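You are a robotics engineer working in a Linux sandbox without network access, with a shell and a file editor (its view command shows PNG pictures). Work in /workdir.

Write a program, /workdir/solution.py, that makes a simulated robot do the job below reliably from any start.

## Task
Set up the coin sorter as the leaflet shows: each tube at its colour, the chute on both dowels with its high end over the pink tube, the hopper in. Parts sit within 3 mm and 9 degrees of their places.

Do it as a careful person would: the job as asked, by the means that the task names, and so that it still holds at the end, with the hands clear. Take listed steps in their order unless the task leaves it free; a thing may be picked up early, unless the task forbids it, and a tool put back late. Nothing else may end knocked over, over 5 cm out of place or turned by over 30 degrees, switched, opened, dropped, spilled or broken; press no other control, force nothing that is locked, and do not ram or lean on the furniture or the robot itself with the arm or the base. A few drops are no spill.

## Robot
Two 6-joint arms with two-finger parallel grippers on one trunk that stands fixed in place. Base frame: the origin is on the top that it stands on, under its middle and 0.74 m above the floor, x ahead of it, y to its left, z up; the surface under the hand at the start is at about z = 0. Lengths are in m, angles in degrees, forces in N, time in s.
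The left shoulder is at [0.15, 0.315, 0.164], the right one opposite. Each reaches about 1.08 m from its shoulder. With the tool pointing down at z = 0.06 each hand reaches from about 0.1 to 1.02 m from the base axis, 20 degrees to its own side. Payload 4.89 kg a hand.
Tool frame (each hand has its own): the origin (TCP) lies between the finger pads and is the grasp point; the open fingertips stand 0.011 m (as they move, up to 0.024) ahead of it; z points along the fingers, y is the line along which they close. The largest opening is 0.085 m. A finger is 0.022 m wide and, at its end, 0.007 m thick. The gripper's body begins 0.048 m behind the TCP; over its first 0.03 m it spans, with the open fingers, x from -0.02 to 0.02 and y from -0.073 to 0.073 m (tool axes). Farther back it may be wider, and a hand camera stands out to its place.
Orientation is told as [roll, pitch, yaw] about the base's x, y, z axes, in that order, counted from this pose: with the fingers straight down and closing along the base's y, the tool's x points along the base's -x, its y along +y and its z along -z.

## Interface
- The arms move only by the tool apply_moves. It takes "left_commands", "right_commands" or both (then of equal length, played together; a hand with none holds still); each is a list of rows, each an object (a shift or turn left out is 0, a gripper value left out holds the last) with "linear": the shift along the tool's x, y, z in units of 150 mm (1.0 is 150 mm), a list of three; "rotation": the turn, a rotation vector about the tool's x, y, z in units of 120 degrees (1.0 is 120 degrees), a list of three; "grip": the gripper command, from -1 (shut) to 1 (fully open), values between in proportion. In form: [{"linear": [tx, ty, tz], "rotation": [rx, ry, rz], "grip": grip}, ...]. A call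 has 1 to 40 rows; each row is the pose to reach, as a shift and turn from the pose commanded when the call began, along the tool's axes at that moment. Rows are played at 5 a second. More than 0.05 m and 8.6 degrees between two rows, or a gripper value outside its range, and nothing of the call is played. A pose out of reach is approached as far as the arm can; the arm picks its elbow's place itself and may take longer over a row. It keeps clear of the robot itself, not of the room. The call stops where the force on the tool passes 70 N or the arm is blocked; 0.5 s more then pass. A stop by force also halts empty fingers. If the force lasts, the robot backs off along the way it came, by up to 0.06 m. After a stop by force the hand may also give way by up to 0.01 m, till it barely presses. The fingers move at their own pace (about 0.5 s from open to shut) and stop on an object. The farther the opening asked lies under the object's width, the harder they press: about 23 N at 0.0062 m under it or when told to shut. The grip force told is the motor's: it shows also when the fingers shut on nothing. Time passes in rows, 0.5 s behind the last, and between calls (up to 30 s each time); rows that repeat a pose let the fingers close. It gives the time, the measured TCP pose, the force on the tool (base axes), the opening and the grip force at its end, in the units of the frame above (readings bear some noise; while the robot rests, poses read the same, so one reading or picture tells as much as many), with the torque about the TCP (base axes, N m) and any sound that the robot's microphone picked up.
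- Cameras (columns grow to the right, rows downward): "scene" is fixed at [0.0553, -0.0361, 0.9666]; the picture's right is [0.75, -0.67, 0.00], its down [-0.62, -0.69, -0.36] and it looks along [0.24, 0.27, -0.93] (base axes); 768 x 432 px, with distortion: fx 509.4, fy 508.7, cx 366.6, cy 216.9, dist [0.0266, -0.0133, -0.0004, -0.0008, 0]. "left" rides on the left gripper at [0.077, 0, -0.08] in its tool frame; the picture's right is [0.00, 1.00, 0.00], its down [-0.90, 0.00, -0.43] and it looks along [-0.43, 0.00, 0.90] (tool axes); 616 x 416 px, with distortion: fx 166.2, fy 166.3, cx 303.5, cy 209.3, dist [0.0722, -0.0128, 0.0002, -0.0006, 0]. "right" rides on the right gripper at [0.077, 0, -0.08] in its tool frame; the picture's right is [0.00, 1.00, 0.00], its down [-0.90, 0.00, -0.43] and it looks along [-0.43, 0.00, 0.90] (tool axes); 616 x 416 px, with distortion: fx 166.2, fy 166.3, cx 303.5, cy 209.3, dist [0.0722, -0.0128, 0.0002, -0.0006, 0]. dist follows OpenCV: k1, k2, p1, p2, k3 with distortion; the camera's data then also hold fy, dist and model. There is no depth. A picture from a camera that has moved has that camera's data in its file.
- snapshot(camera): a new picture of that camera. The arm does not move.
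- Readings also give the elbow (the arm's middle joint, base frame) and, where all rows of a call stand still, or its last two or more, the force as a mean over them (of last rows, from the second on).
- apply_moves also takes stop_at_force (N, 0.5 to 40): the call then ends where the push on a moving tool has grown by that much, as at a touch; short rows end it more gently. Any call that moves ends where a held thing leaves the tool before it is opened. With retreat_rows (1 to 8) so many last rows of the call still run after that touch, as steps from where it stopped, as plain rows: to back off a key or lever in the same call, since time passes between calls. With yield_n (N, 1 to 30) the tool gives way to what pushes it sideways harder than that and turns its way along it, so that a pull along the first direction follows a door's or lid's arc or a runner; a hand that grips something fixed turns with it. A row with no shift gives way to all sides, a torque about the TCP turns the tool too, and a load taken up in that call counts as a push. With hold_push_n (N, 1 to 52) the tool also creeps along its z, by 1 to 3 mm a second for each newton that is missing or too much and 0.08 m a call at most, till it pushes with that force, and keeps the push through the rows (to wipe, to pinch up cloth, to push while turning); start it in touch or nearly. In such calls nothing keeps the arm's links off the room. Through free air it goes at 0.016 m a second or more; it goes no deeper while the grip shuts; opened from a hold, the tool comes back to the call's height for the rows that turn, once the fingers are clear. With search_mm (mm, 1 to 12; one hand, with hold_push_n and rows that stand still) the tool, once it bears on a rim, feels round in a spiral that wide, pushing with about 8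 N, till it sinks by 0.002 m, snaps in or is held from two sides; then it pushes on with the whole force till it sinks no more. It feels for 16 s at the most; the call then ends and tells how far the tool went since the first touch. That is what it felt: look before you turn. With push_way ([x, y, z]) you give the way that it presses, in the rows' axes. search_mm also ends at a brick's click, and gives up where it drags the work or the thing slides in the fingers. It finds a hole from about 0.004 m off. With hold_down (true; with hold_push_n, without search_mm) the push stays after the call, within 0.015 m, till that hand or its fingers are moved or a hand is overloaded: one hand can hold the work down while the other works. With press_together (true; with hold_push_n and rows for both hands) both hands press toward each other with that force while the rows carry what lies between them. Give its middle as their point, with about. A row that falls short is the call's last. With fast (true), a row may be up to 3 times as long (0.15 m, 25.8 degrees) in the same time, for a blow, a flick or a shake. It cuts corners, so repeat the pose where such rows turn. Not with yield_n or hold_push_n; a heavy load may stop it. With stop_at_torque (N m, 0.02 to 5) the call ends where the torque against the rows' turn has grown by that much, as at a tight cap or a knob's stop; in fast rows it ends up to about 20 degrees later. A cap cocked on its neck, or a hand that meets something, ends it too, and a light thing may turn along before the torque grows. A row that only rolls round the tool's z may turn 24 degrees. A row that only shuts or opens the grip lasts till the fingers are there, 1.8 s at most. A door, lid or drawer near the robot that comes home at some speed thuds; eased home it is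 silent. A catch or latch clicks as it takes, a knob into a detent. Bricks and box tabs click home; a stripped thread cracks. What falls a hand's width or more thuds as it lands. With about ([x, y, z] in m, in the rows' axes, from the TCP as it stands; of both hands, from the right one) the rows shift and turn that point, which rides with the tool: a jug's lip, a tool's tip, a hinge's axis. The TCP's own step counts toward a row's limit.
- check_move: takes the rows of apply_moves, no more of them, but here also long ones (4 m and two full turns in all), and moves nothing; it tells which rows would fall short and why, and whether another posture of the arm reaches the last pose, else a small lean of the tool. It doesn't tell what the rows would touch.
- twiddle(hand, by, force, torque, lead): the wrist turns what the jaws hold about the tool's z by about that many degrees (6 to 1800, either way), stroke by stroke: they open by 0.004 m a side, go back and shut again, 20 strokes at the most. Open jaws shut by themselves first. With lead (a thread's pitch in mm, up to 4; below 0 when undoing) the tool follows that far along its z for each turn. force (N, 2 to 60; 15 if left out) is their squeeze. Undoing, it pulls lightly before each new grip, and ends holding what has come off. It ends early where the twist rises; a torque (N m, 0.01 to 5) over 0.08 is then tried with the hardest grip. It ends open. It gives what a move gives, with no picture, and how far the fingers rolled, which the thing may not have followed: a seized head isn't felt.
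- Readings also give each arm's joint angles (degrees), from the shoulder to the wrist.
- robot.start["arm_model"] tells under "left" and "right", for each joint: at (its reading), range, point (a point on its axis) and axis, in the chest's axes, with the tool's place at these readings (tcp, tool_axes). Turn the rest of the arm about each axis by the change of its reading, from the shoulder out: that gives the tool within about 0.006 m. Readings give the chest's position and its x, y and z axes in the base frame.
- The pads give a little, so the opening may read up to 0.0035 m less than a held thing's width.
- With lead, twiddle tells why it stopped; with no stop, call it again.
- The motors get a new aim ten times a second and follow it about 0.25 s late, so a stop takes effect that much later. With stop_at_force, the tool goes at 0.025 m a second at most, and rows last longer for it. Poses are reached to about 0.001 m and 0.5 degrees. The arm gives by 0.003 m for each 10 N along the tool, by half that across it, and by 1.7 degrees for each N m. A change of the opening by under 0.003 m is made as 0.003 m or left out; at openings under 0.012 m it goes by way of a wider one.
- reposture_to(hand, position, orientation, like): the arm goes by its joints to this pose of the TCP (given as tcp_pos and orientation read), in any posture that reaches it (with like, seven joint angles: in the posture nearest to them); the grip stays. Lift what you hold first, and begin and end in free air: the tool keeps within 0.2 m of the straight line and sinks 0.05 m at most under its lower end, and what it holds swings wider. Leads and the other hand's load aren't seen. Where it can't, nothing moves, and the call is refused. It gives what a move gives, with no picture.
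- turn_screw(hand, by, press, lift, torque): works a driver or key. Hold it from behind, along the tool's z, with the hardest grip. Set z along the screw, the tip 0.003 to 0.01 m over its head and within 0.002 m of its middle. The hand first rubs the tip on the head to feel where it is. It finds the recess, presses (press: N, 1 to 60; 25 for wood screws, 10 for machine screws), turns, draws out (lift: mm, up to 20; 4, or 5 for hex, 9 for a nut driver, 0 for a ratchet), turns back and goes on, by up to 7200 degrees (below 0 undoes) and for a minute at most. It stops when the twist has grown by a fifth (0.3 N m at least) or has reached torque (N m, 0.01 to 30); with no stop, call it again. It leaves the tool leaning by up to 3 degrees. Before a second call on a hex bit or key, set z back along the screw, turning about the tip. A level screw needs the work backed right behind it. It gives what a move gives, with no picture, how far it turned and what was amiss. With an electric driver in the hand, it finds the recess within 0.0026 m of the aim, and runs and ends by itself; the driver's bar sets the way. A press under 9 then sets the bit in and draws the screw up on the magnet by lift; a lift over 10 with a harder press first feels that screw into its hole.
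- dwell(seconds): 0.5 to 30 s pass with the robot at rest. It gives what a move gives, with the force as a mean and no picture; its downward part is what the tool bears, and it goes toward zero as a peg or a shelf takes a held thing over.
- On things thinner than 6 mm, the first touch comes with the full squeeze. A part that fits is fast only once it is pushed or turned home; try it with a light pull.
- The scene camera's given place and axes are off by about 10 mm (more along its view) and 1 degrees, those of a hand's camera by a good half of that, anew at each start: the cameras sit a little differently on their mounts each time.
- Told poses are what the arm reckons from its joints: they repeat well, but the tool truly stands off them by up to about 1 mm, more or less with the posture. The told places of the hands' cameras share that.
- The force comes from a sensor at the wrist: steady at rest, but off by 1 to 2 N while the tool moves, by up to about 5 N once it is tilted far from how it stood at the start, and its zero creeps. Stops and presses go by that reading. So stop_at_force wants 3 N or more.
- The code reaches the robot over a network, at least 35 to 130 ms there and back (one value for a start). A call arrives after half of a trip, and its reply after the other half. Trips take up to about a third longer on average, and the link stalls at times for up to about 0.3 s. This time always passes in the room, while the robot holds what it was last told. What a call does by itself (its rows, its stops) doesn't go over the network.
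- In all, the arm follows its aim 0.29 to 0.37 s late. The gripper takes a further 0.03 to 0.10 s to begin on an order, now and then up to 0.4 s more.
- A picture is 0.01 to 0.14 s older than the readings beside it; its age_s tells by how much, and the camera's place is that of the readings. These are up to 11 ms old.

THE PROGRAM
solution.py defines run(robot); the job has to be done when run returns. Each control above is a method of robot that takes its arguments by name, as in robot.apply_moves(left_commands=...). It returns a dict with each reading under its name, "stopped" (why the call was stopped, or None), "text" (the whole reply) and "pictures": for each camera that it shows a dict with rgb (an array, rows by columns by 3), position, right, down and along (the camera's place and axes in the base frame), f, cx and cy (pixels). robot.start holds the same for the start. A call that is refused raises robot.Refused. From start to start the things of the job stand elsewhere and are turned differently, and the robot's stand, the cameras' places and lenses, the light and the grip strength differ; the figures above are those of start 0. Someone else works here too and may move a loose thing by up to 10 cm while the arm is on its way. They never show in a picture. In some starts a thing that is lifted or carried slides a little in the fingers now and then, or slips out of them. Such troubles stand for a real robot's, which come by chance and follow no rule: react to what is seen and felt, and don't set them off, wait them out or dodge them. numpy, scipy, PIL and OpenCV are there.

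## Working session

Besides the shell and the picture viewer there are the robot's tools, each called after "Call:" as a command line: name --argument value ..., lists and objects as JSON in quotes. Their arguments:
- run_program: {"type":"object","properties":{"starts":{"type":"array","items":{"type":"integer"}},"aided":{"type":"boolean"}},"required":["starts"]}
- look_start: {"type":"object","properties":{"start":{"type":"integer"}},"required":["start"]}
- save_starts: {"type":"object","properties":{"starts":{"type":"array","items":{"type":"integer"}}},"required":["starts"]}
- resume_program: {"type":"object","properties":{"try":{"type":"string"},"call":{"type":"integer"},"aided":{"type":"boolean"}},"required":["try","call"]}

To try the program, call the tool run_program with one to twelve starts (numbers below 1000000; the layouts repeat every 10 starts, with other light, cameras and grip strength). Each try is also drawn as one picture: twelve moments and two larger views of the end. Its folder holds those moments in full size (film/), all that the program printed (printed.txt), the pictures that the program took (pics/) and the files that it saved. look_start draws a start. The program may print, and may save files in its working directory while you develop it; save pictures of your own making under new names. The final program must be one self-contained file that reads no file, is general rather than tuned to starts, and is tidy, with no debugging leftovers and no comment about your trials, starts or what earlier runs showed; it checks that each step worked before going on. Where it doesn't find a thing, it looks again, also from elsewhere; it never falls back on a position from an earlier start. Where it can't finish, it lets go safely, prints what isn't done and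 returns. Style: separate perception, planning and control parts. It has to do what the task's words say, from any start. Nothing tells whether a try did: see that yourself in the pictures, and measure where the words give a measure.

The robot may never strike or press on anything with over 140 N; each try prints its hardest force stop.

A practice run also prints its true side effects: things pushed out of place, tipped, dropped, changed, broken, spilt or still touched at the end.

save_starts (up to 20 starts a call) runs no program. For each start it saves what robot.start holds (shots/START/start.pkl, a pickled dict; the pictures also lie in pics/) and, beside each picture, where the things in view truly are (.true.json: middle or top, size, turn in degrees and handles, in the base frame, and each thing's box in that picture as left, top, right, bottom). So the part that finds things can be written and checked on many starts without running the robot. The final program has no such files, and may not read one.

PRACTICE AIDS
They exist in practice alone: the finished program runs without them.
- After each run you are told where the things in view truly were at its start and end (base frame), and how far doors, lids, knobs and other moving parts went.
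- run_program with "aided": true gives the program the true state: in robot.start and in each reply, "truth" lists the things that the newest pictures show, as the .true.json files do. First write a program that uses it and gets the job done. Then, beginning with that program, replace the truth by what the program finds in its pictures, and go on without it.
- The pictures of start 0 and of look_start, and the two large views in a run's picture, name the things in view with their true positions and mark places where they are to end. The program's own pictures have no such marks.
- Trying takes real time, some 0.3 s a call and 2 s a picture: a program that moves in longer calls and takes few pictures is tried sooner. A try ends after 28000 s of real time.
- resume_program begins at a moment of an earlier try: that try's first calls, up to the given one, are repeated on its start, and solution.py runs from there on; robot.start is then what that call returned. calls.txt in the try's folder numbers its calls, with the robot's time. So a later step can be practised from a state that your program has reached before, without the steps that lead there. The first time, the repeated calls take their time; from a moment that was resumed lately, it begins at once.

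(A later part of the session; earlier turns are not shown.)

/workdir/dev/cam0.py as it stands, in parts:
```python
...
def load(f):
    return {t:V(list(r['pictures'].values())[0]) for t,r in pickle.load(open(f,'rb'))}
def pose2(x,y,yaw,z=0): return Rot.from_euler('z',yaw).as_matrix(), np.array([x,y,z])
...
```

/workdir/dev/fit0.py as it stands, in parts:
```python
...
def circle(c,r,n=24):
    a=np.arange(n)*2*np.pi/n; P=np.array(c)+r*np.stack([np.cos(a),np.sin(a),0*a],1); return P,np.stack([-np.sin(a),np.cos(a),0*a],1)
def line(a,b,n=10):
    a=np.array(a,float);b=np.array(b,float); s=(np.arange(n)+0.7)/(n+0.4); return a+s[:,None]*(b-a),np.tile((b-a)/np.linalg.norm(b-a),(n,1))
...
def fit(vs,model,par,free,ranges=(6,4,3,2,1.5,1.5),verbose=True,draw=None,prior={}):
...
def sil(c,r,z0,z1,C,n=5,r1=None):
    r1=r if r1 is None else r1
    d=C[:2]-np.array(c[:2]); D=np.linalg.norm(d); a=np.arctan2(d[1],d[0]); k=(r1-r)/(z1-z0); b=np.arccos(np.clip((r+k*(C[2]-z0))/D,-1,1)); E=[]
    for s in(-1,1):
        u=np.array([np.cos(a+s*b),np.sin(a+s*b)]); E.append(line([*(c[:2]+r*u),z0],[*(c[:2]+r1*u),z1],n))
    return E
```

View /workdir/dev/a.png

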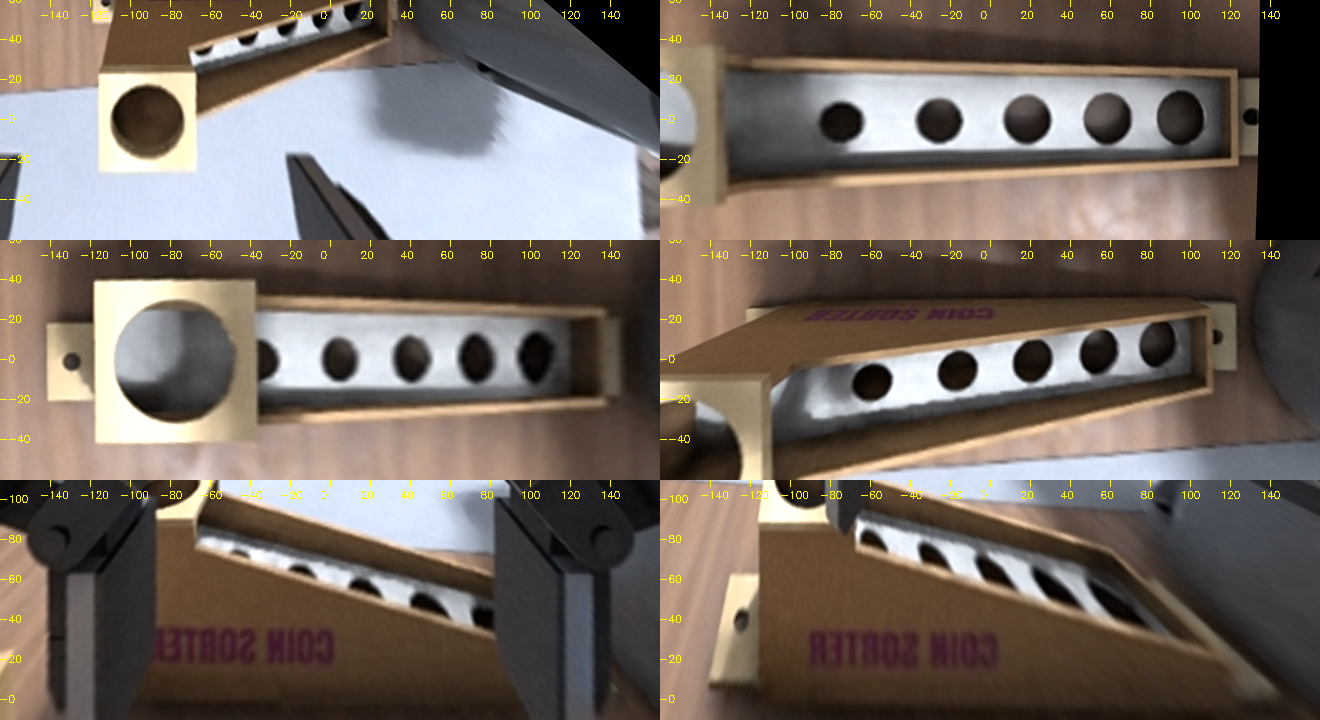

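View /workdir/dev/b.png

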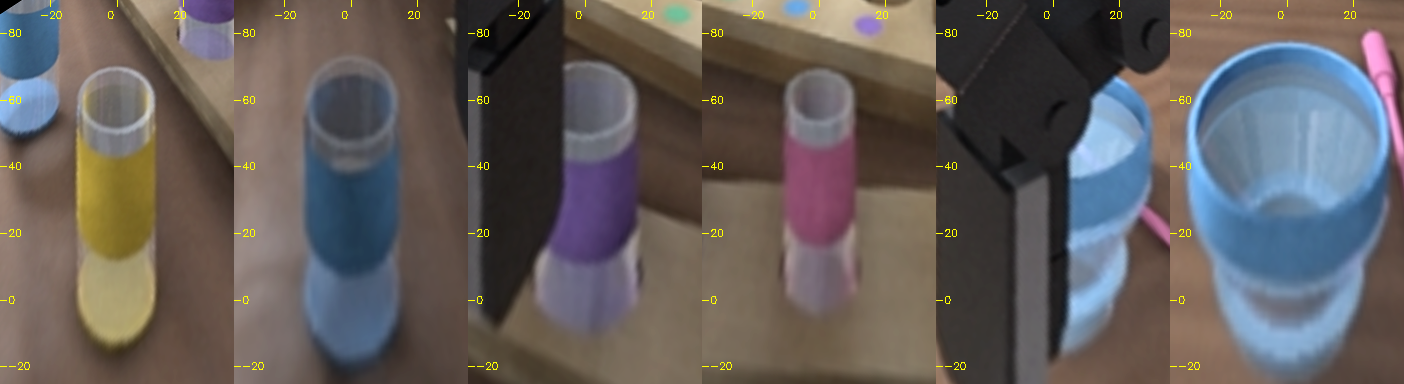

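```bash
cd /workdir/dev; cat > m4.py <<'E'
from fit0 import *
al=load('../runs/005_start0/log.pkl'); bp=pickle.load(open('basepar.pkl','rb'))
vs={k:v for k,v in al.items() if k.startswith('chute')}
def hit(C,P,planes):
    d=P-C; P=P-d/np.linalg.norm(d,axis=1)[:,None]*0.003; d=P-C
    t0=np.zeros(len(P)); t1=np.ones(len(P))
    for n,b in planes:
        n=np.array(n,float); den=d@n; num=b-C@n; t=num/np.where(abs(den)<1e-12,1e-12,den)
        t0=np.where(den<0,np.maximum(t0,t),t0); t1=np.where(den>=0,np.minimum(t1,t),t1)
    return t1>t0+0.003
def box(lo,hi): return [(s*np.eye(3)[i],s*(hi if s>0 else lo)[i]) for i in range(3) for s in(-1,1)]
def model(p,C):
    R,t=pose2(p['x'],p['y'],p['a']); C=(C-t)@R; E=[]
    hx,hw,hh=p['hx'],p['hw'],p['hh']
    E.append(circle([hx,0,hh],p['hr'],32))
    E+=[line([hx-hw,k*hw,hh],[hx+hw,k*hw,hh]) for k in(-1,1)]+[line([hx+k*hw,-hw,hh],[hx+k*hw,hw,hh]) for k in(-1,1)]
    W=p['W'];wi=p['wi']; zt=lambda x:p['w0']+p['ws']*x; xe=p['xe']; xs=p['xs']
    E+=[line([-.065,k*w,zt(-.065)],[xe-.004,k*w,zt(xe-.004)],24) for k in(-1,1) for w in(W,wi)]
    E+=[line([xe,-W,zt(xe)],[xe,W,zt(xe)])]
    E+=[line([xs,k*W,0.005],[xs,k*W,.085]) for k in(-1,1)]
    for s in(-1,1):
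        E.append(circle([s*p['dx'],0,p['th']],p['dr'],12)); tw=p['tw']; L=p['L']
        E+=[line([s*.118,k*tw,p['th']],[s*L,k*tw,p['th']],6) for k in(-1,1)]+[line([s*L,-tw,p['th']],[s*L,tw,p['th']])]
    n0=sum(len(e[0]) for e in E)
    for i in range(5):
        P,T=circle([0,0,0],p['r%d'%i],16); a=np.arctan(p['rs']); Rr=Rot.from_euler('y',-a).as_matrix(); x=p['ox']+.036*i
        E.append((P@Rr.T+[x,0,p['rz']+p['rs']*x],T@Rr.T))
    P=np.vstack([e[0] for e in E]);T=np.vstack([e[1] for e in E]); vis=~hit(C,P,box([hx-hw,-hw,hh-.004],[hx+hw,hw,hh-.0003]))
    top=[((-p['ws'],0,1),p['w0']-.0005)]
    for lo,hi in [([xs,-W+.0003,0],[xe,-wi-.0003,.09]),([xs,wi+.0003,0],[xe,W-.0003,.09]),([xs+.0003,-wi,0],[xs+.003,wi,.09]),([xe-.003,-wi,0],[xe-.0003,wi,.09])]:
        vis&=~hit(C,P,box(lo,hi)+top)
    return P@R.T+t,T@R.T,vis
par=dict(x=.2925,y=.414,a=np.radians(176),hx=-.091,hw=.024,hh=.092,hr=.018,W=.021,wi=.018,w0=.054,ws=-.29,xe=.115,xs=-.115,dx=.13,th=.005,dr=.0045,tw=.019,L=.142,ox=-.052,rz=.038,rs=-.29)
for i in range(5): par['r%d'%i]=.0085+.0012*i
for i in range(9): par['c%d'%i]=bp['c%d'%i]
par=fit(vs,model,par,['x','y','a','rz','w0'],(6,4))
free=[k for k in par if k[0]!='c']
par=fit(vs,model,par,free,(4,3,2,1.5,1.5),draw=['chute1','chute2','chute3','chute4','chute5','chute7'])
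vs={k:v for k,v in al.items() if k.startswith('tube')}
def tmodel(p,C):
    c=np.array([p['x'],p['y']]); z=p['z']; r=p['r']; E=[circle([*c,z+.06],r,32),circle([*c,z+.06],p['ri'],32)]+sil(c,r,z+p['b0']+.002,z+p['b1']-.002,C,10); n=84
    E+=[circle([*c,z+p['b0']],r,32),circle([*c,z+p['b1']],r,32),circle([*c,z+p['f']],r,32)]
    P=np.vstack([e[0] for e in E]);T=np.vstack([e[1] for e in E]); vis=np.ones(len(P),bool)
    vis[n:]=(((P[:,:2]-c)*(C[:2]-P[:,:2])).sum(1)>0.2*r*np.linalg.norm(C[:2]-c))[n:]
    if np.linalg.norm(C[:2]-c)<0.04: vis[64:]=False
    return P,T,vis
for x,y,z,r in [(.245,.122,.005,.0103),(.165,.107,0,.0115),(.079,.132,0,.0126),(.147,.179,0,.014),(.241,.176,.005,.015)]:
    p=dict(x=x,y=y,z=z,r=r,ri=r-.002,b0=.024,b1=.052,f=0.); p.update({k:bp[k] for k in bp if k[0]=='c'})
    p=fit({k:v for k,v in vs.items() if int(k[4:])<8},tmodel,p,['x','y','z','r','ri','b0','b1','f'],(3,2,1.5,1),verbose=False)
def hmodel(p,C):
    c=np.array([p['x'],p['y']]); r=p['r']; E=[circle([*c,p['h']],r,48),circle([*c,p['h']],p['ri'],48)]+sil(c,r,p['b0']+.002,p['h']-.002,C,6); n=108
    E+=[circle([*c,p['b0']],r,48),circle([*c,0],p['nr'],32)]
    P=np.vstack([e[0] for e in E]);T=np.vstack([e[1] for e in E]); vis=np.ones(len(P),bool)
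    vis[n:]=(((P[:,:2]-c)*(C[:2]-P[:,:2])).sum(1)>0.2*r*np.linalg.norm(C[:2]-c))[n:]
    if np.linalg.norm(C[:2]-c)<0.04: vis[96:]=False
    if np.linalg.norm(C[:2]-c)<0.1: vis[156:]=False
    return P,T,vis
p=dict(x=.266,y=-.107,h=.055,r=.029,ri=.027,b0=.04,nr=.015);p.update({k:bp[k] for k in bp if k[0]=='c'})
im=cv2.imread('a.png')
p=fit({k:v for k,v in vs.items() if int(k[4:])>=7},hmodel,p,['x','y','h','r','ri','b0','nr'],(4,3,2,1.5,1),verbose=False,draw=['tube7','tube8','tube10','tube11'])
cv2.imwrite('b.png',cv2.resize(cv2.imread('a.png'),None,fx=.7,fy=.7)); cv2.imwrite('a.png',im)
E
time python3 m4.py
```

```text
6 2033 0.865
4 2000 0.81
{'x': 292.44, 'y': 413.51, 'a': 3083.92, 'rz': 38.98, 'w0': 55.91}
4 2005 0.285
3 2065 0.315
2 2099 0.275
1.5 2080 0.252
1.5 2068 0.251
{'x': 291.93, 'y': 413.06, 'a': 3087.96, 'hx': -91.86, 'hw': 24.11, 'hh': 92.62, 'hr': 18.44, 'W': 20.55, 'wi': 20.53, 'w0': 55.49, 'ws': -287.94, 'xe': 112.37, 'xs': -116.32, 'dx': 129.81, 'th': 5.65, 'dr': 4.22, 'tw': 19.15, 'L': 142.09, 'ox': -51.6, 'rz': 38.05, 'rs': -259.55, 'r0': 7.82, 'r1': 9.04, 'r2': 10.38, 'r3': 11.61, 'r4': 11.57}
{'x': 245.31, 'y': 122.08, 'z': 5.93, 'r': 10.48, 'ri': 8.33, 'b0': 26.26, 'b1': 53.71, 'f': 7.18}
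{'x': 164.91, 'y': 107.36, 'z': 0.59, 'r': 11.61, 'ri': 9.78, 'b0': 26.06, 'b1': 53.81, 'f': 3.44}
{'x': 79.7, 'y': 132.18, 'z': 0.35, 'r': 12.81, 'ri': 10.98, 'b0': 26.06, 'b1': 53.96, 'f': 3.9}
{'x': 147.14, 'y': 178.97, 'z': 0.56, 'r': 14.04, 'ri': 12.0, 'b0': 26.05, 'b1': 53.97, 'f': 3.85}
{'x': 240.87, 'y': 175.76, 'z': 5.88, 'r': 15.31, 'ri': 13.22, 'b0': 26.25, 'b1': 53.93, 'f': 7.41}
{'x': 266.61, 'y': -108.52, 'h': 55.85, 'r': 28.13, 'ri': 28.17, 'b0': 37.61, 'nr': 12.94}
real	0m15.160s
user	0m21.139s
sys	0m0.144s
```

View /workdir/dev/a.png

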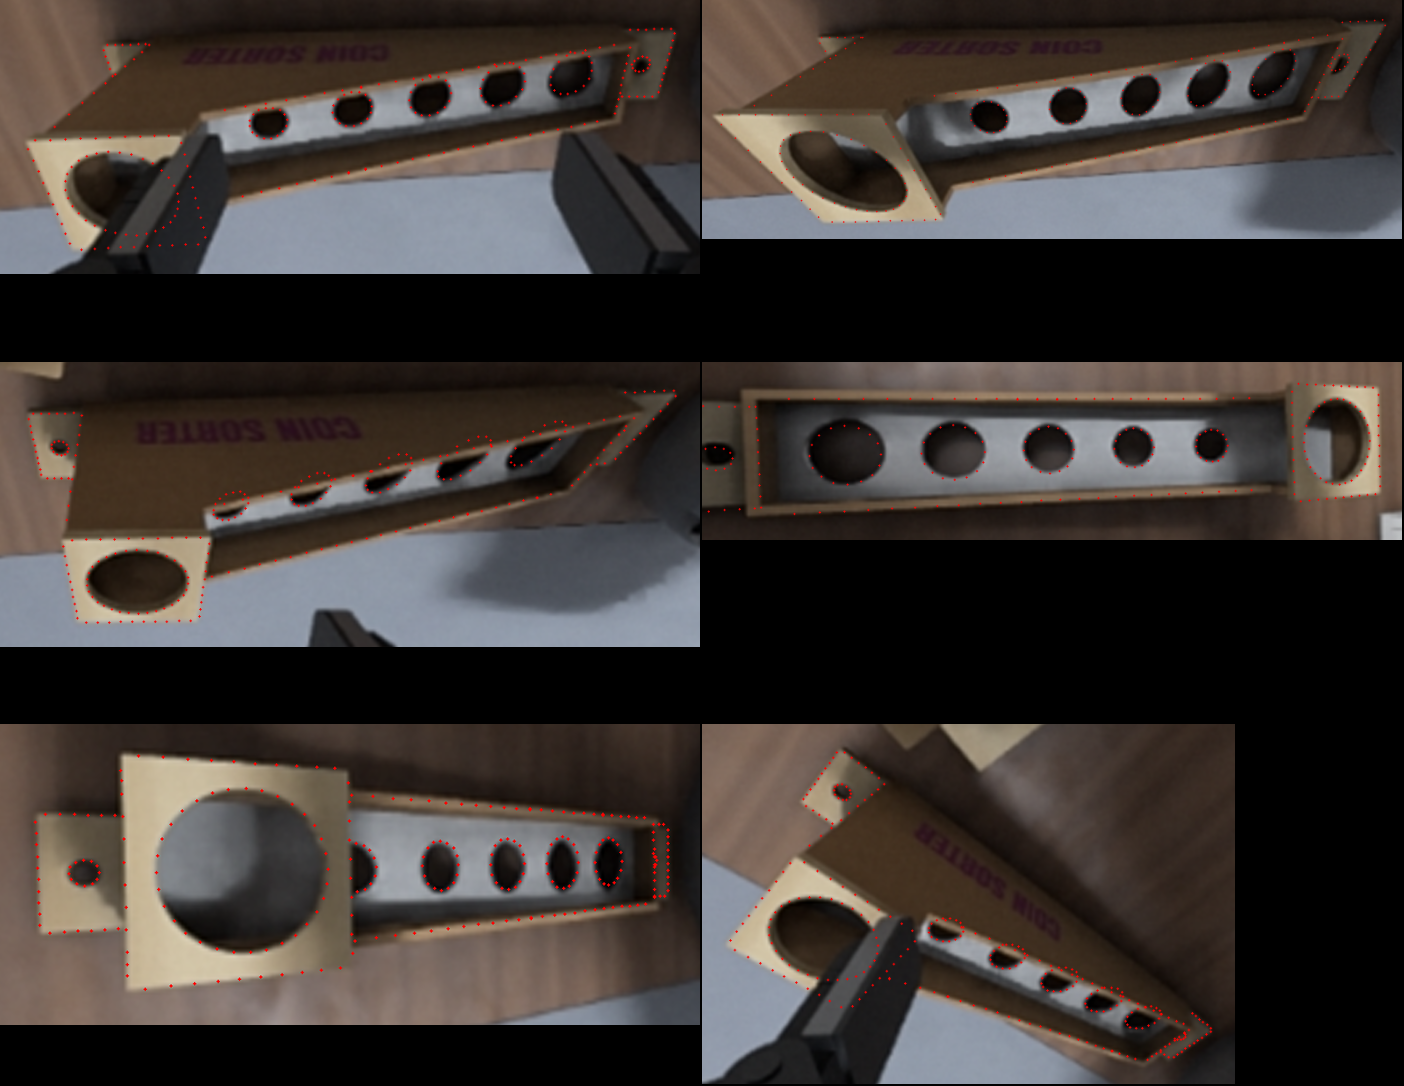

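View /workdir/dev/b.png

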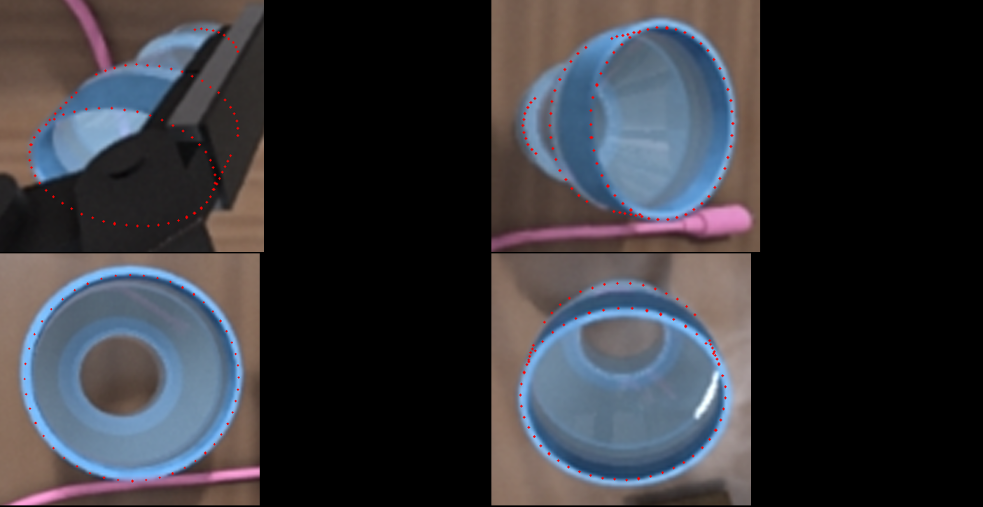

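```bash
cd /workdir; cat > dev/lib1.py <<'E'
import numpy as np, pickle, time, cv2
from scipy.spatial.transform import Rotation as Rot
R0=np.diag([-1.,1.,-1.])
def rpy2R(o): return Rot.from_euler('xyz',o,degrees=True).as_matrix()@R0
class Arm:
    def __init__(s,robot,hand):
        s.robot=robot; s.h=hand; s.sync(robot.start)
    def sync(s,r):
        s.p=np.array(r[s.h+'_tcp_pos']); s.R=rpy2R(r[s.h+'_orientation']); s.last=r
    def rows(s,p,R,step=0.045,rstep=8):
        d=s.R.T@(np.array(p)-s.p); rv=Rot.from_matrix(s.R.T@R).as_rotvec(degrees=True)
        n=int(max(1,np.ceil(np.linalg.norm(d)/step),np.ceil(np.linalg.norm(rv)/rstep)))
        return [dict(linear=list(map(float,d*k/n/0.15)),rotation=list(map(float,rv*k/n/120))) for k in range(1,n+1)]
    def show(s,tag,r):
        h=s.h; s.last=r; print(tag,r[h+'_tcp_pos'],r[h+'_orientation'],'F',r[h+'_contact_force'],r[h+'_ft_torque'],'w',r[h+'_gripper_width'],r[h+'_grasp_force'],'t',r['time_s'],r['stopped'],[l for l in r['text'].split('\n') if not l.startswith(('left','right','chest','time'))])
    def go(s,p,o,step=0.045,q=False,**kw):
        R=rpy2R(o) if np.ndim(o)==1 else o
        rows=s.rows(p,R,step); rows+=[rows[-1]]*2
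        r=s.robot.apply_moves(**{s.h+'_commands':rows},**kw)
        s.p=np.array(p,float); s.R=R; s.last=r
        if r['stopped']: s.sync(r)
        if not q or r['stopped']: s.show('go %s'%np.round(p,4),r)
        return r
    def grip(s,w):
        r=s.robot.apply_moves(**{s.h+'_commands':[dict(grip=float(2*w/0.085-1))]}); s.show('grip %s'%w,r)
    def still(s,n,**kw):
        r=s.robot.apply_moves(**{s.h+'_commands':[dict(linear=[0,0,0])]*n},**kw); s.sync(r); s.show('still',r)
E
cat dev/lib1.py > solution.py; cat >> solution.py <<'E'
def run(robot):
    L=Arm(robot,'left');R=Arm(robot,'right')
    log=[]
    def snap(tag,name=None):
        r=robot.snapshot(camera='right'); r['read']=R.last; log.append((tag,r))
        for t in r['truth']:
            if name and name in t['name']: print('   TRUE',t['name'],t['centre'],t['yaw'],t['tilt'])
    R.go([0.3,0.0,0.3],[0,0,0],q=1)
    L.go([0.3,0.75,0.40],[0,0,40],q=1);L.go([0.0,0.8,0.45],[0,0,100],q=1);L.go([-0.28,0.65,0.45],[0,0,160],q=1)
    a=-1.81845; B=np.array([.3829,.19165]); ex=np.array([np.cos(a),np.sin(a)]); ey=np.array([-ex[1],ex[0]]); yaw=np.degrees(a)+180
    for i,n,xy,z,py,off in [(1,'yellow coin',(.1649,.1074),0,76,(0,0)),(2,'green coin',(.0797,.1322),0,100,(.001,0)),(3,'blue coin',(.1471,.179),0,76,(0,.002)),(0,'pink coin',(.2453,.1221),.005,95,(-.002,0)),(4,'purple coin',(.2409,.1758),.005,95,(0,0))]:
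        o=[0,0,py]; R.go([*xy,0.15],o,q=1); R.grip(0.05); R.go([*xy,0.11],o,q=1); snap('hover%d'%i); R.go([*xy,z+0.055],o); snap('at%d'%i); R.grip(0); snap('held%d'%i,n)
        R.go([*xy,0.18],o,q=1); o=[0,0,yaw]; h=B+ex*(-.052+.036*i+off[0])+ey*off[1]
        R.go([*h,0.18],o,q=1); R.go([*h,0.095],o); snap('over%d'%i,n)
        r=R.go([*h,0.055],o,step=.003,stop_at_force=4); snap('down%d'%i,n)
        if R.p[2]>0.075:
            R.still(2,hold_push_n=8,search_mm=4); snap('search%d'%i,n)
        R.grip(0.05); R.go([*R.p[:2],0.15],o,q=1); snap('after%d'%i,n); snap('b','sorter base')
    a2=3.0880; Cc=np.array([.2919,.4131]); cx=np.array([np.cos(a2),np.sin(a2)]); g=Cc-cx*0.02; o=[0,0,np.degrees(a2)]
    R.grip(.075);R.go([.3,.3,.2],[0,0,130],q=1); R.go([*g,.16],o); snap('choverp'); R.go([*g,.045],o); snap('chat'); R.grip(0); snap('chheld','chute')
    R.go([*g,.19],o); snap('chlift','chute'); R.go([.27,.2,.22],o,q=1); o=[0,0,np.degrees(a)+360]
    print(robot.check_move(right_commands=R.rows(R.p,rpy2R(o)))['text'])
    pickle.dump(log,open('log.pkl','wb'))
    R.go([.27,.2,.22],o); h=B-ex*0.02; R.go([*h,.2],o); R.go([*h,.155],o); snap('chover','chute')
    R.go([*h,.12],o,step=.003,stop_at_force=4); snap('chdown','chute')
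    if R.p[2]>0.135: R.still(2,hold_push_n=8,search_mm=4); snap('chsearch','chute')
    R.grip(.075); R.go([*R.p[:2],.25],o); snap('chafter','chute'); R.go([.3,.1,.25],[0,0,170],q=1); o=[0,0,76]; R.go([.266,-.1,.25],o,q=1); R.grip(.085)
    xy=(.2666,-.1075); R.go([*xy,.11],o); snap('hhover'); R.go([*xy,.052],o); snap('hat'); R.grip(0); snap('hheld','hopper'); R.go([*xy,.27],o); h=B-ex*.092; R.go([*h,.27],o); R.go([*h,.24],o); snap('hover','hopper')
    R.go([*h,.2],o,step=.003,stop_at_force=4); snap('hdown','hopper'); R.grip(.085); R.go([*h,.28],o); snap('hafter','hopper')
    R.go([.3,.2,.25],[0,-30,-14]); snap('end0'); R.go([.28,.2,.16],[0,-40,-14]); snap('end1')
    pickle.dump(log,open('log.pkl','wb'))
E
```

```text
(no output)
```

Call:
run_program --starts '[0]' --aided true

```text
start 0: the program ran to its end; ended at 219 s after 145 calls; force stops 0; side effects: none; picture: runs/006_start0/film.png
truly, at the start (base frame, m): sorter base middle [0.382, 0.192, 0.051], turned -104.0 degrees; pink coin tube middle [0.245, 0.122, 0.035], turned 95.0 degrees; yellow coin tube middle [0.165, 0.107, 0.03], turned -1.0 degrees; green coin tube middle [0.079, 0.132, 0.03], turned 46.0 degrees; blue coin tube middle [0.147, 0.179, 0.03], turned 100.0 degrees; purple coin tube middle [0.241, 0.176, 0.035], turned 95.0 degrees; coin chute middle [0.292, 0.414, 0.046], turned 176.0 degrees; bottle-top hopper middle [0.266, -0.107, 0.028], turned 90.0 degrees; coin sorter leaflet middle [0.588, 0.13, 0.133], turned -94.0 degrees; pink plug middle [0.352, -0.152, 0.006], turned -90.0 degrees; tube holder middle [0.245, 0.122, 0.007], turned -85.0 degrees; pink plug middle [0.352, -0.248, 0.006], turned -90.0 degrees; pink lead middle [0.249, -0.2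, 0.003]; yellow plug middle [0.352, -0.292, 0.006], turned -90.0 degrees
truly, at the end (base frame, m): sorter base middle [0.381, 0.186, 0.051], turned -104.0 degrees; pink coin tube middle [0.281, 0.104, 0.01], turned -175.0 degrees; yellow coin tube middle [0.384, 0.202, 0.048], turned 2.0 degrees; green coin tube middle [0.376, 0.168, 0.048], turned 30.0 degrees; blue coin tube middle [0.356, 0.121, 0.044], turned 128.0 degrees; purple coin tube middle [0.39, 0.072, 0.045], turned 60.0 degrees; coin chute middle [0.212, 0.231, 0.036], turned -123.0 degrees; bottle-top hopper middle [0.266, -0.107, 0.028], turned 90.0 degrees; tube holder middle [0.245, 0.122, 0.007], turned -85.0 degrees
0.3878 0.211  0.155 ] [0.2763, 0.1987, 0.17] [0.6, -0.2, -125.6] F [0.3, 0.0, 0.1] [-0.02, 0.02, 0.01] w 0.0432 23.3 t 181.9 None []
   TRUE coin chute [0.263, 0.18, 0.169] -126.0 11
go [0.3878 0.211  0.12  ] [0.2762, 0.1989, 0.135] [0.6, -0.2, -125.6] F [0.1, 0.4, 0.3] [-0.05, 0.0, 0.03] w 0.0432 22.8 t 185.5 None []
   TRUE coin chute [0.263, 0.18, 0.134] -126.0 11
grip 0.075 [0.2762, 0.1989, 0.135] [0.6, -0.2, -125.6] F [0.0, 0.4, 0.8] [-0.06, -0.02, 0.02] w 0.0756 0.0 t 186.6 None []
go [0.3878 0.211  0.25  ] [0.2753, 0.1999, 0.2655] [0.6, -0.2, -125.6] F [-0.1, -0.7, -0.7] [0.08, -0.03, -0.01] w 0.0756 0.0 t 188.3 None []
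   TRUE coin chute [0.212, 0.231, 0.036] -123.0 90
grip 0.085 [0.0493, -0.0457, 0.267] [-0.4, 0.5, 54.9] F [0.0, 0.4, 0.1] [-0.07, -0.01, 0.0] w 0.0851 0.1 t 196.3 None []
go [ 0.2666 -0.1075  0.11  ] [0.0482, -0.0508, 0.1902] [-0.6, 0.3, 54.9] F [0.0, -0.2, 1.2] [0.02, -0.03, 0.02] w 0.0851 0.0 t 197.6 None []
go [ 0.2666 -0.1075  0.052 ] [0.0483, -0.0509, 0.1901] [-0.6, 0.3, 54.9] F [0.1, -0.6, 0.7] [0.08, -0.02, 0.02] w 0.0851 0.1 t 198.6 None []
grip 0 [0.0483, -0.0509, 0.19] [-0.6, 0.3, 54.9] F [0.0, -0.4, 0.7] [0.05, -0.04, 0.02] w 0.0 18.9 t 200.1 None []
   TRUE bottle-top hopper [0.266, -0.107, 0.028] 90.0 0
go [ 0.2666 -0.1075  0.27  ] [0.0472, -0.0485, 0.4078] [-0.6, 0.3, 54.9] F [-0.1, 0.0, -1.1] [0.01, -0.05, 0.0] w 0.0 18.5 t 202.3 None []
go [0.4055 0.2808 0.27  ] [0.3173, 0.2629, 0.4058] [-0.6, 0.3, 54.9] F [-0.7, -0.5, 0.3] [0.06, -0.13, 0.02] w 0.0 18.8 t 205.4 None []
go [0.4055 0.2808 0.24  ] [0.3174, 0.2631, 0.376] [-0.6, 0.3, 54.9] F [-0.6, 0.3, 0.0] [-0.05, -0.09, 0.0] w 0.0 18.7 t 206.7 None []
   TRUE bottle-top hopper [0.266, -0.107, 0.028] 90.0 0
go [0.4055 0.2808 0.2   ] [0.3177, 0.2632, 0.3358] [-0.6, 0.3, 54.9] F [0.1, -0.4, 0.7] [0.08, 0.0, 0.01] w 0.0 18.6 t 210.6 None []
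   TRUE bottle-top hopper [0.266, -0.107, 0.028] 90.0 0
grip 0.085 [0.3177, 0.2632, 0.3357] [-0.6, 0.3, 54.9] F [-0.2, -0.5, 0.8] [0.09, -0.07, 0.01] w 0.0851 0.1 t 212.2 None []
go [0.4055 0.2808 0.28  ] [0.3171, 0.2631, 0.4156] [-0.6, 0.3, 54.9] F [-0.1, -0.2, -0.2] [0.03, -0.05, -0.02] w 0.0851 0.1 t 213.7 None []
   TRUE bottle-top hopper [0.266, -0.107, 0.028] 90.0 0
go [0.3  0.2  0.25] [0.1896, 0.226, 0.3857] [-0.4, -30.6, -34.8] F [-0.8, -1.1, 1.0] [0.18, -0.1, 0.07] w 0.0851 0.0 t 217.3 None []
go [0.28 0.2  0.16] [0.1719, 0.2321, 0.2956] [-0.5, -40.5, -35.0] F [-1.6, -0.7, 2.2] [0.18, -0.07, 0.1] w 0.0851 0.0 t 219.0 None []
```

```bash
cd /workdir; head -90 runs/006_start0/printed.txt | grep -v "^grip 0.05" | grep -v "sorter base" | cut -c1-330
```

```text
go [0.1649 0.1074 0.055 ] [0.1649, 0.1069, 0.0552] [0.1, 0.1, 75.9] F [-0.2, 0.2, 0.6] [-0.02, -0.04, 0.01] w 0.05 0.1 t 16.9 None []
grip 0 [0.1649, 0.1069, 0.0553] [0.1, 0.0, 75.9] F [-0.4, -0.1, 0.5] [0.03, -0.08, 0.01] w 0.0223 23.0 t 18.1 None []
   TRUE yellow coin tube [0.165, 0.107, 0.03] 0.0 0
go [0.3868 0.2072 0.095 ] [0.387, 0.207, 0.0957] [0.1, 0.0, 75.9] F [-0.5, -0.1, -0.1] [0.02, -0.1, 0.0] w 0.0223 22.4 t 23.6 None []
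   TRUE yellow coin tube [0.387, 0.207, 0.073] 0.0 0
go [0.3868 0.2072 0.055 ] [0.3867, 0.2068, 0.0812] [0.1, 0.1, 75.9] F [-1.3, 0.1, -0.6] [-0.03, -0.12, 0.02] w 0.0223 22.3 t 25.6 stopped in row 7 (right hand): the force on the tool changed by as much as was asked; the commanded pose now lies on the row's line, as far along as the tool got ["stopped in row 7 (right hand): the f
   TRUE yellow coin tube [0.387, 0.207, 0.058] 0.0 0
still [0.3827, 0.2001, 0.0698] [-0.9, -0.2, 76.3] F [8.4, 0.9, 6.4] [-0.06, -0.18, 0.0] w 0.0223 22.6 t 43.6 None ['the right tool went since the first touch: [-0.0042, -0.0069, -0.0013]']
   TRUE yellow coin tube [0.383, 0.2, 0.049] 2.0 4
   TRUE yellow coin tube [0.384, 0.202, 0.048] 2.0 0
go [0.0797 0.1322 0.055 ] [0.0758, 0.1321, 0.0554] [0.7, -0.1, 99.8] F [-0.1, -0.5, 0.2] [0.05, -0.05, 0.01] w 0.0504 0.0 t 53.1 None []
grip 0 [0.0758, 0.1321, 0.0555] [0.6, -0.2, 99.8] F [0.3, 0.1, 0.3] [-0.02, 0.02, 0.02] w 0.0252 22.7 t 54.2 None []
   TRUE green coin tube [0.076, 0.132, 0.03] 48.0 0
go [0.3778 0.1713 0.095 ] [0.3744, 0.1709, 0.0906] [1.0, 0.2, 75.9] F [0.3, -0.5, -0.3] [0.08, 0.02, -0.01] w 0.0252 22.8 t 60.0 None []
   TRUE green coin tube [0.374, 0.17, 0.065] 24.0 1
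go [0.3778 0.1713 0.055 ] [0.3746, 0.1708, 0.0856] [1.0, 0.2, 75.9] F [-0.4, 0.3, 0.7] [0.02, -0.07, 0.03] w 0.0252 23.1 t 61.4 stopped in row 4 (right hand): the force on the tool changed by as much as was asked; the commanded pose now lies on the row's line, as far along as the tool got ["stopped in row 4 (right hand): the for
   TRUE green coin tube [0.374, 0.17, 0.06] 24.0 1
still [0.3763, 0.1678, 0.073] [0.6, 0.7, 75.8] F [0.0, -0.3, 2.1] [0.02, -0.08, 0.01] w 0.0248 23.5 t 72.1 stopped in row 2 (right hand): it sank and bears again, or is held from two sides; the commanded pose is now the measured one ['the right tool went since the first touch: [0.0019, -0.0031, -0.0125]', 'stopped in row 2 (righ
   TRUE green coin tube [0.376, 0.167, 0.048] 29.0 1
   TRUE green coin tube [0.376, 0.168, 0.048] 29.0 0
go [0.1471 0.179  0.055 ] [0.147, 0.1787, 0.0549] [0.2, -0.2, 75.8] F [-0.2, -0.3, -0.3] [0.04, -0.06, 0.01] w 0.05 0.1 t 80.9 None []
grip 0 [0.147, 0.1787, 0.055] [0.2, -0.2, 75.8] F [-0.2, -0.1, -0.2] [-0.01, -0.06, 0.01] w 0.0275 22.4 t 82.3 None []
   TRUE blue coin tube [0.147, 0.179, 0.03] 100.0 0
go [0.3711 0.1369 0.095 ] [0.3715, 0.1367, 0.0949] [0.0, 0.0, 75.9] F [-0.3, 0.0, 0.1] [0.0, -0.06, 0.02] w 0.0275 22.9 t 87.9 None []
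   TRUE blue coin tube [0.372, 0.137, 0.069] 100.0 0
go [0.3711 0.1369 0.055 ] [0.3716, 0.1373, 0.0852] [0.0, 0.0, 75.9] F [0.4, -0.6, 0.4] [0.1, -0.01, 0.02] w 0.0275 22.4 t 89.7 stopped in row 6 (right hand): the force on the tool changed by as much as was asked; the commanded pose now lies on the row's line, as far along as the tool got ["stopped in row 6 (right hand): the forc
   TRUE blue coin tube [0.372, 0.137, 0.06] 100.0 0
still [0.3712, 0.1378, 0.0847] [-0.2, -0.1, 75.1] F [-0.4, -3.2, 9.6] [-0.01, -0.05, 0.0] w 0.0275 23.1 t 107.0 None ['the right tool went since the first touch: [-0.0004, 0.0005, -0.0004]']
   TRUE blue coin tube [0.372, 0.138, 0.06] 98.0 0
   TRUE blue coin tube [0.357, 0.118, 0.046] 120.0 65
go [0.2453 0.1221 0.06  ] [0.2457, 0.1205, 0.0574] [0.4, 0.1, 95.7] F [-0.2, -0.6, 0.3] [0.1, -0.07, 0.01] w 0.0504 0.2 t 115.7 None []
grip 0 [0.2457, 0.1206, 0.0575] [0.3, 0.1, 95.7] F [0.3, -0.6, 0.3] [0.08, -0.03, 0.03] w 0.0203 23.3 t 117.1 None []
   TRUE pink coin tube [0.246, 0.122, 0.035] 95.0 0
go [0.3961 0.244  0.18  ] [0.3477, 0.2057, 0.1767] [0.2, 0.2, 82.5] F [-0.6, -0.4, -0.4] [0.07, -0.12, 0.01] w 0.0 17.9 t 120.1 stopped in row 4 (right hand): the held thing left the tool; the commanded pose is now the measured one ['heard: thud', 'stopped in row 4 (right hand): the held thing left the tool; the commanded pose i
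go [0.3961 0.244  0.095 ] [0.3957, 0.2439, 0.0946] [0.0, -0.1, 76.0] F [-0.4, -0.8, 0.2] [0.1, -0.09, 0.02] w 0.0 18.1 t 121.8 None []
   TRUE pink coin tube [0.281, 0.104, 0.01] -175.0 90
go [0.3961 0.244  0.055 ] [0.3956, 0.2442, 0.0549] [0.0, -0.1, 76.0] F [-0.7, -0.4, -0.1] [0.06, -0.14, 0.02] w 0.0 17.8 t 125.8 None []
   TRUE pink coin tube [0.281, 0.104, 0.01] -175.0 90
   TRUE pink coin tube [0.281, 0.104, 0.01] -175.0 90
go [0.2409 0.1758 0.06  ] [0.2406, 0.1757, 0.0594] [-0.1, -0.2, 94.9] F [0.0, -0.1, 0.2] [0.02, -0.04, 0.01] w 0.0497 0.0 t 134.7 None []
grip 0 [0.2406, 0.1757, 0.0598] [0.0, -0.2, 94.9] F [-0.4, -0.9, 0.8] [0.11, -0.06, 0.01] w 0.0301 23.0 t 135.8 None []
   TRUE purple coin tube [0.241, 0.176, 0.035] 95.0 0
go [0.3603 0.1025 0.095 ] [0.361, 0.1029, 0.1026] [0.1, 0.0, 75.8] F [-2.1, -3.5, 20.5] [-0.05, 0.1, 0.01] w 0.0292 23.4 t 141.0 None []
   TRUE purple coin tube [0.361, 0.102, 0.087] 61.0 1
go [0.3603 0.1025 0.055 ] [0.3601, 0.1025, 0.0978] [0.1, -0.2, 75.7] F [-0.4, -0.2, 0.7] [0.01, -0.08, 0.01] w 0.0292 23.2 t 142.3 stopped in row 4 (right hand): the force on the tool changed by as much as was asked; the commanded pose now lies on the row's line, as far along as the tool got ["stopped in row 4 (right hand): the 
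   TRUE purple coin tube [0.36, 0.101, 0.089] 60.0 1
still [0.3632, 0.0996, 0.0942] [0.0, -0.4, 76.3] F [2.0, 1.3, 5.7] [0.09, -0.06, -0.02] w 0.0292 22.6 t 159.9 None ['the right tool went since the first touch: [0.0028, -0.003, -0.0015]']
   TRUE purple coin tube [0.363, 0.098, 0.087] 61.0 1
   TRUE purple coin tube [0.39, 0.072, 0.045] 60.0 90
grip 0.075 [0.362, 0.0993, 0.1474] [-0.1, 0.4, 75.8] F [0.1, 0.2, 0.0] [-0.04, 0.0, -0.01] w 0.0756 0.1 t 164.6 None []
go [0.3119 0.412  0.16  ] [0.3118, 0.4119, 0.1553] [0.5, 0.1, 176.8] F [0.3, 0.1, 0.1] [-0.03, 0.0, 0.0] w 0.0756 0.1 t 169.4 None []
go [0.3119 0.412  0.045 ] [0.3111, 0.4111, 0.0407] [0.5, 0.1, 176.8] F [-0.6, -0.4, 0.7] [0.03, -0.11, 0.03] w 0.0756 0.0 t 171.2 None []
grip 0 [0.3112, 0.4112, 0.0411] [0.4, 0.1, 176.8] F [-0.3, -0.3, 3.0] [-0.07, -0.04, 0.03] w 0.0432 22.5 t 173.0 None []
   TRUE coin chute [0.292, 0.412, 0.046] 177.0 0
go [0.3119 0.412  0.19  ] [0.3113, 0.4114, 0.1856] [0.4, 0.1, 176.8] F [0.3, 0.7, -1.6] [-0.11, 0.04, 0.0] w 0.0436 22.5 t 174.9 None []
   TRUE coin chute [0.289, 0.413, 0.185] 177.0 12
right hand would fall short: row 8, 9, 10 (row 8: joint 6 at its end (1 is at the shoulder); short by 0.002 m and 5.0 degrees; another posture of the arm reaches the last pose)
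go [0.27 0.2  0.22] [0.2683, 0.2015, 0.2168] [0.2, -0.2, -125.1] F [-0.1, 0.0, -0.3] [-0.01, -0.03, 0.0] w 0.0436 22.5 t 179.5 None []
go [0.3878 0.211  0.2   ] [0.2761, 0.1997, 0.2155] [0.6, -0.2, -125.6] F [0.0, 0.0, -0.7] [-0.02, -0.04, 0.01] w 0.0432 22.9 t 180.4 None []
go [0.3878 0.211  0.155 ] [0.2763, 0.1987, 0.17] [0.6, -0.2, -125.6] F [0.3, 0.0, 0.1] [-0.02, 0.02, 0.01] w 0.0432 23.3 t 181.9 None []
   TRUE coin chute [0.263, 0.18, 0.169] -126.0 11
go [0.3878 0.211  0.12  ] [0.2762, 0.1989, 0.135] [0.6, -0.2, -125.6] F [0.1, 0.4, 0.3] [-0.05, 0.0, 0.03] w 0.0432 22.8 t 185.5 None []
   TRUE coin chute [0.263, 0.18, 0.134] -126.0 11
grip 0.075 [0.2762, 0.1989, 0.135] [0.6, -0.2, -125.6] F [0.0, 0.4, 0.8] [-0.06, -0.02, 0.02] w 0.0756 0.0 t 186.6 None []
go [0.3878 0.211  0.25  ] [0.2753, 0.1999, 0.2655] [0.6, -0.2, -125.6] F [-0.1, -0.7, -0.7] [0.08, -0.03, -0.01] w 0.0756 0.0 t 188.3 None []
   TRUE coin chute [0.212, 0.231, 0.036] -123.0 90
grip 0.085 [0.0493, -0.0457, 0.267] [-0.4, 0.5, 54.9] F [0.0, 0.4, 0.1] [-0.07, -0.01, 0.0] w 0.0851 0.1 t 196.3 None []
go [ 0.2666 -0.1075  0.11  ] [0.0482, -0.0508, 0.1902] [-0.6, 0.3, 54.9] F [0.0, -0.2, 1.2] [0.02, -0.03, 0.02] w 0.0851 0.0 t 197.6 None []
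go [ 0.2666 -0.1075  0.052 ] [0.0483, -0.0509, 0.1901] [-0.6, 0.3, 54.9] F [0.1, -0.6, 0.7] [0.08, -0.02, 0.02] w 0.0851 0.1 t 198.6 None []
grip 0 [0.0483, -0.0509, 0.19] [-0.6, 0.3, 54.9] F [0.0, -0.4, 0.7] [0.05, -0.04, 0.02] w 0.0 18.9 t 200.1 None []
   TRUE bottle-top hopper [0.266, -0.107, 0.028] 90.0 0
go [ 0.2666 -0.1075  0.27  ] [0.0472, -0.0485, 0.4078] [-0.6, 0.3, 54.9] F [-0.1, 0.0, -1.1] [0.01, -0.05, 0.0] w 0.0 18.5 t 202.3 None []
go [0.4055 0.2808 0.27  ] [0.3173, 0.2629, 0.4058] [-0.6, 0.3, 54.9] F [-0.7, -0.5, 0.3] [0.06, -0.13, 0.02] w 0.0 18.8 t 205.4 None []
go [0.4055 0.2808 0.24  ] [0.3174, 0.2631, 0.376] [-0.6, 0.3, 54.9] F [-0.6, 0.3, 0.0] [-0.05, -0.09, 0.0] w 0.0 18.7 t 206.7 None []
   TRUE bottle-top hopper [0.266, -0.107, 0.028] 90.0 0
```

```bash
cd /workdir/dev; cat > mont.py <<'E'
import sys,pickle,cv2,numpy as np
def mont(ims,cols,fn='/workdir/dev/a.png'):
    h=max(i.shape[0] for i in ims); w=max(i.shape[1] for i in ims); rows=-(-len(ims)//cols); o=np.zeros((rows*h,cols*w,3),np.uint8)
    for k,i in enumerate(ims): o[k//cols*h:k//cols*h+i.shape[0],k%cols*w:k%cols*w+i.shape[1]]=i
    cv2.imwrite(fn,o[...,::-1])
E
python3 - <<'E'
from mont import *
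log=dict(pickle.load(open('../runs/006_start0/log.pkl','rb')))
g=lambda k:log[k]['pictures']['right']['rgb'][::-1,::-1]
mont([cv2.resize(g(k)[80:260,250:370],None,fx=2.2,fy=2.2,interpolation=cv2.INTER_CUBIC) for k in ['hover1','at1','held1','over1','down1','search1','held0','held4','over2','after2']],5)
mont([g(k)[:,130:490] for k in ['choverp','chat','chheld','chlift']],4,'b.png')
E
```

```text
(no output)
```

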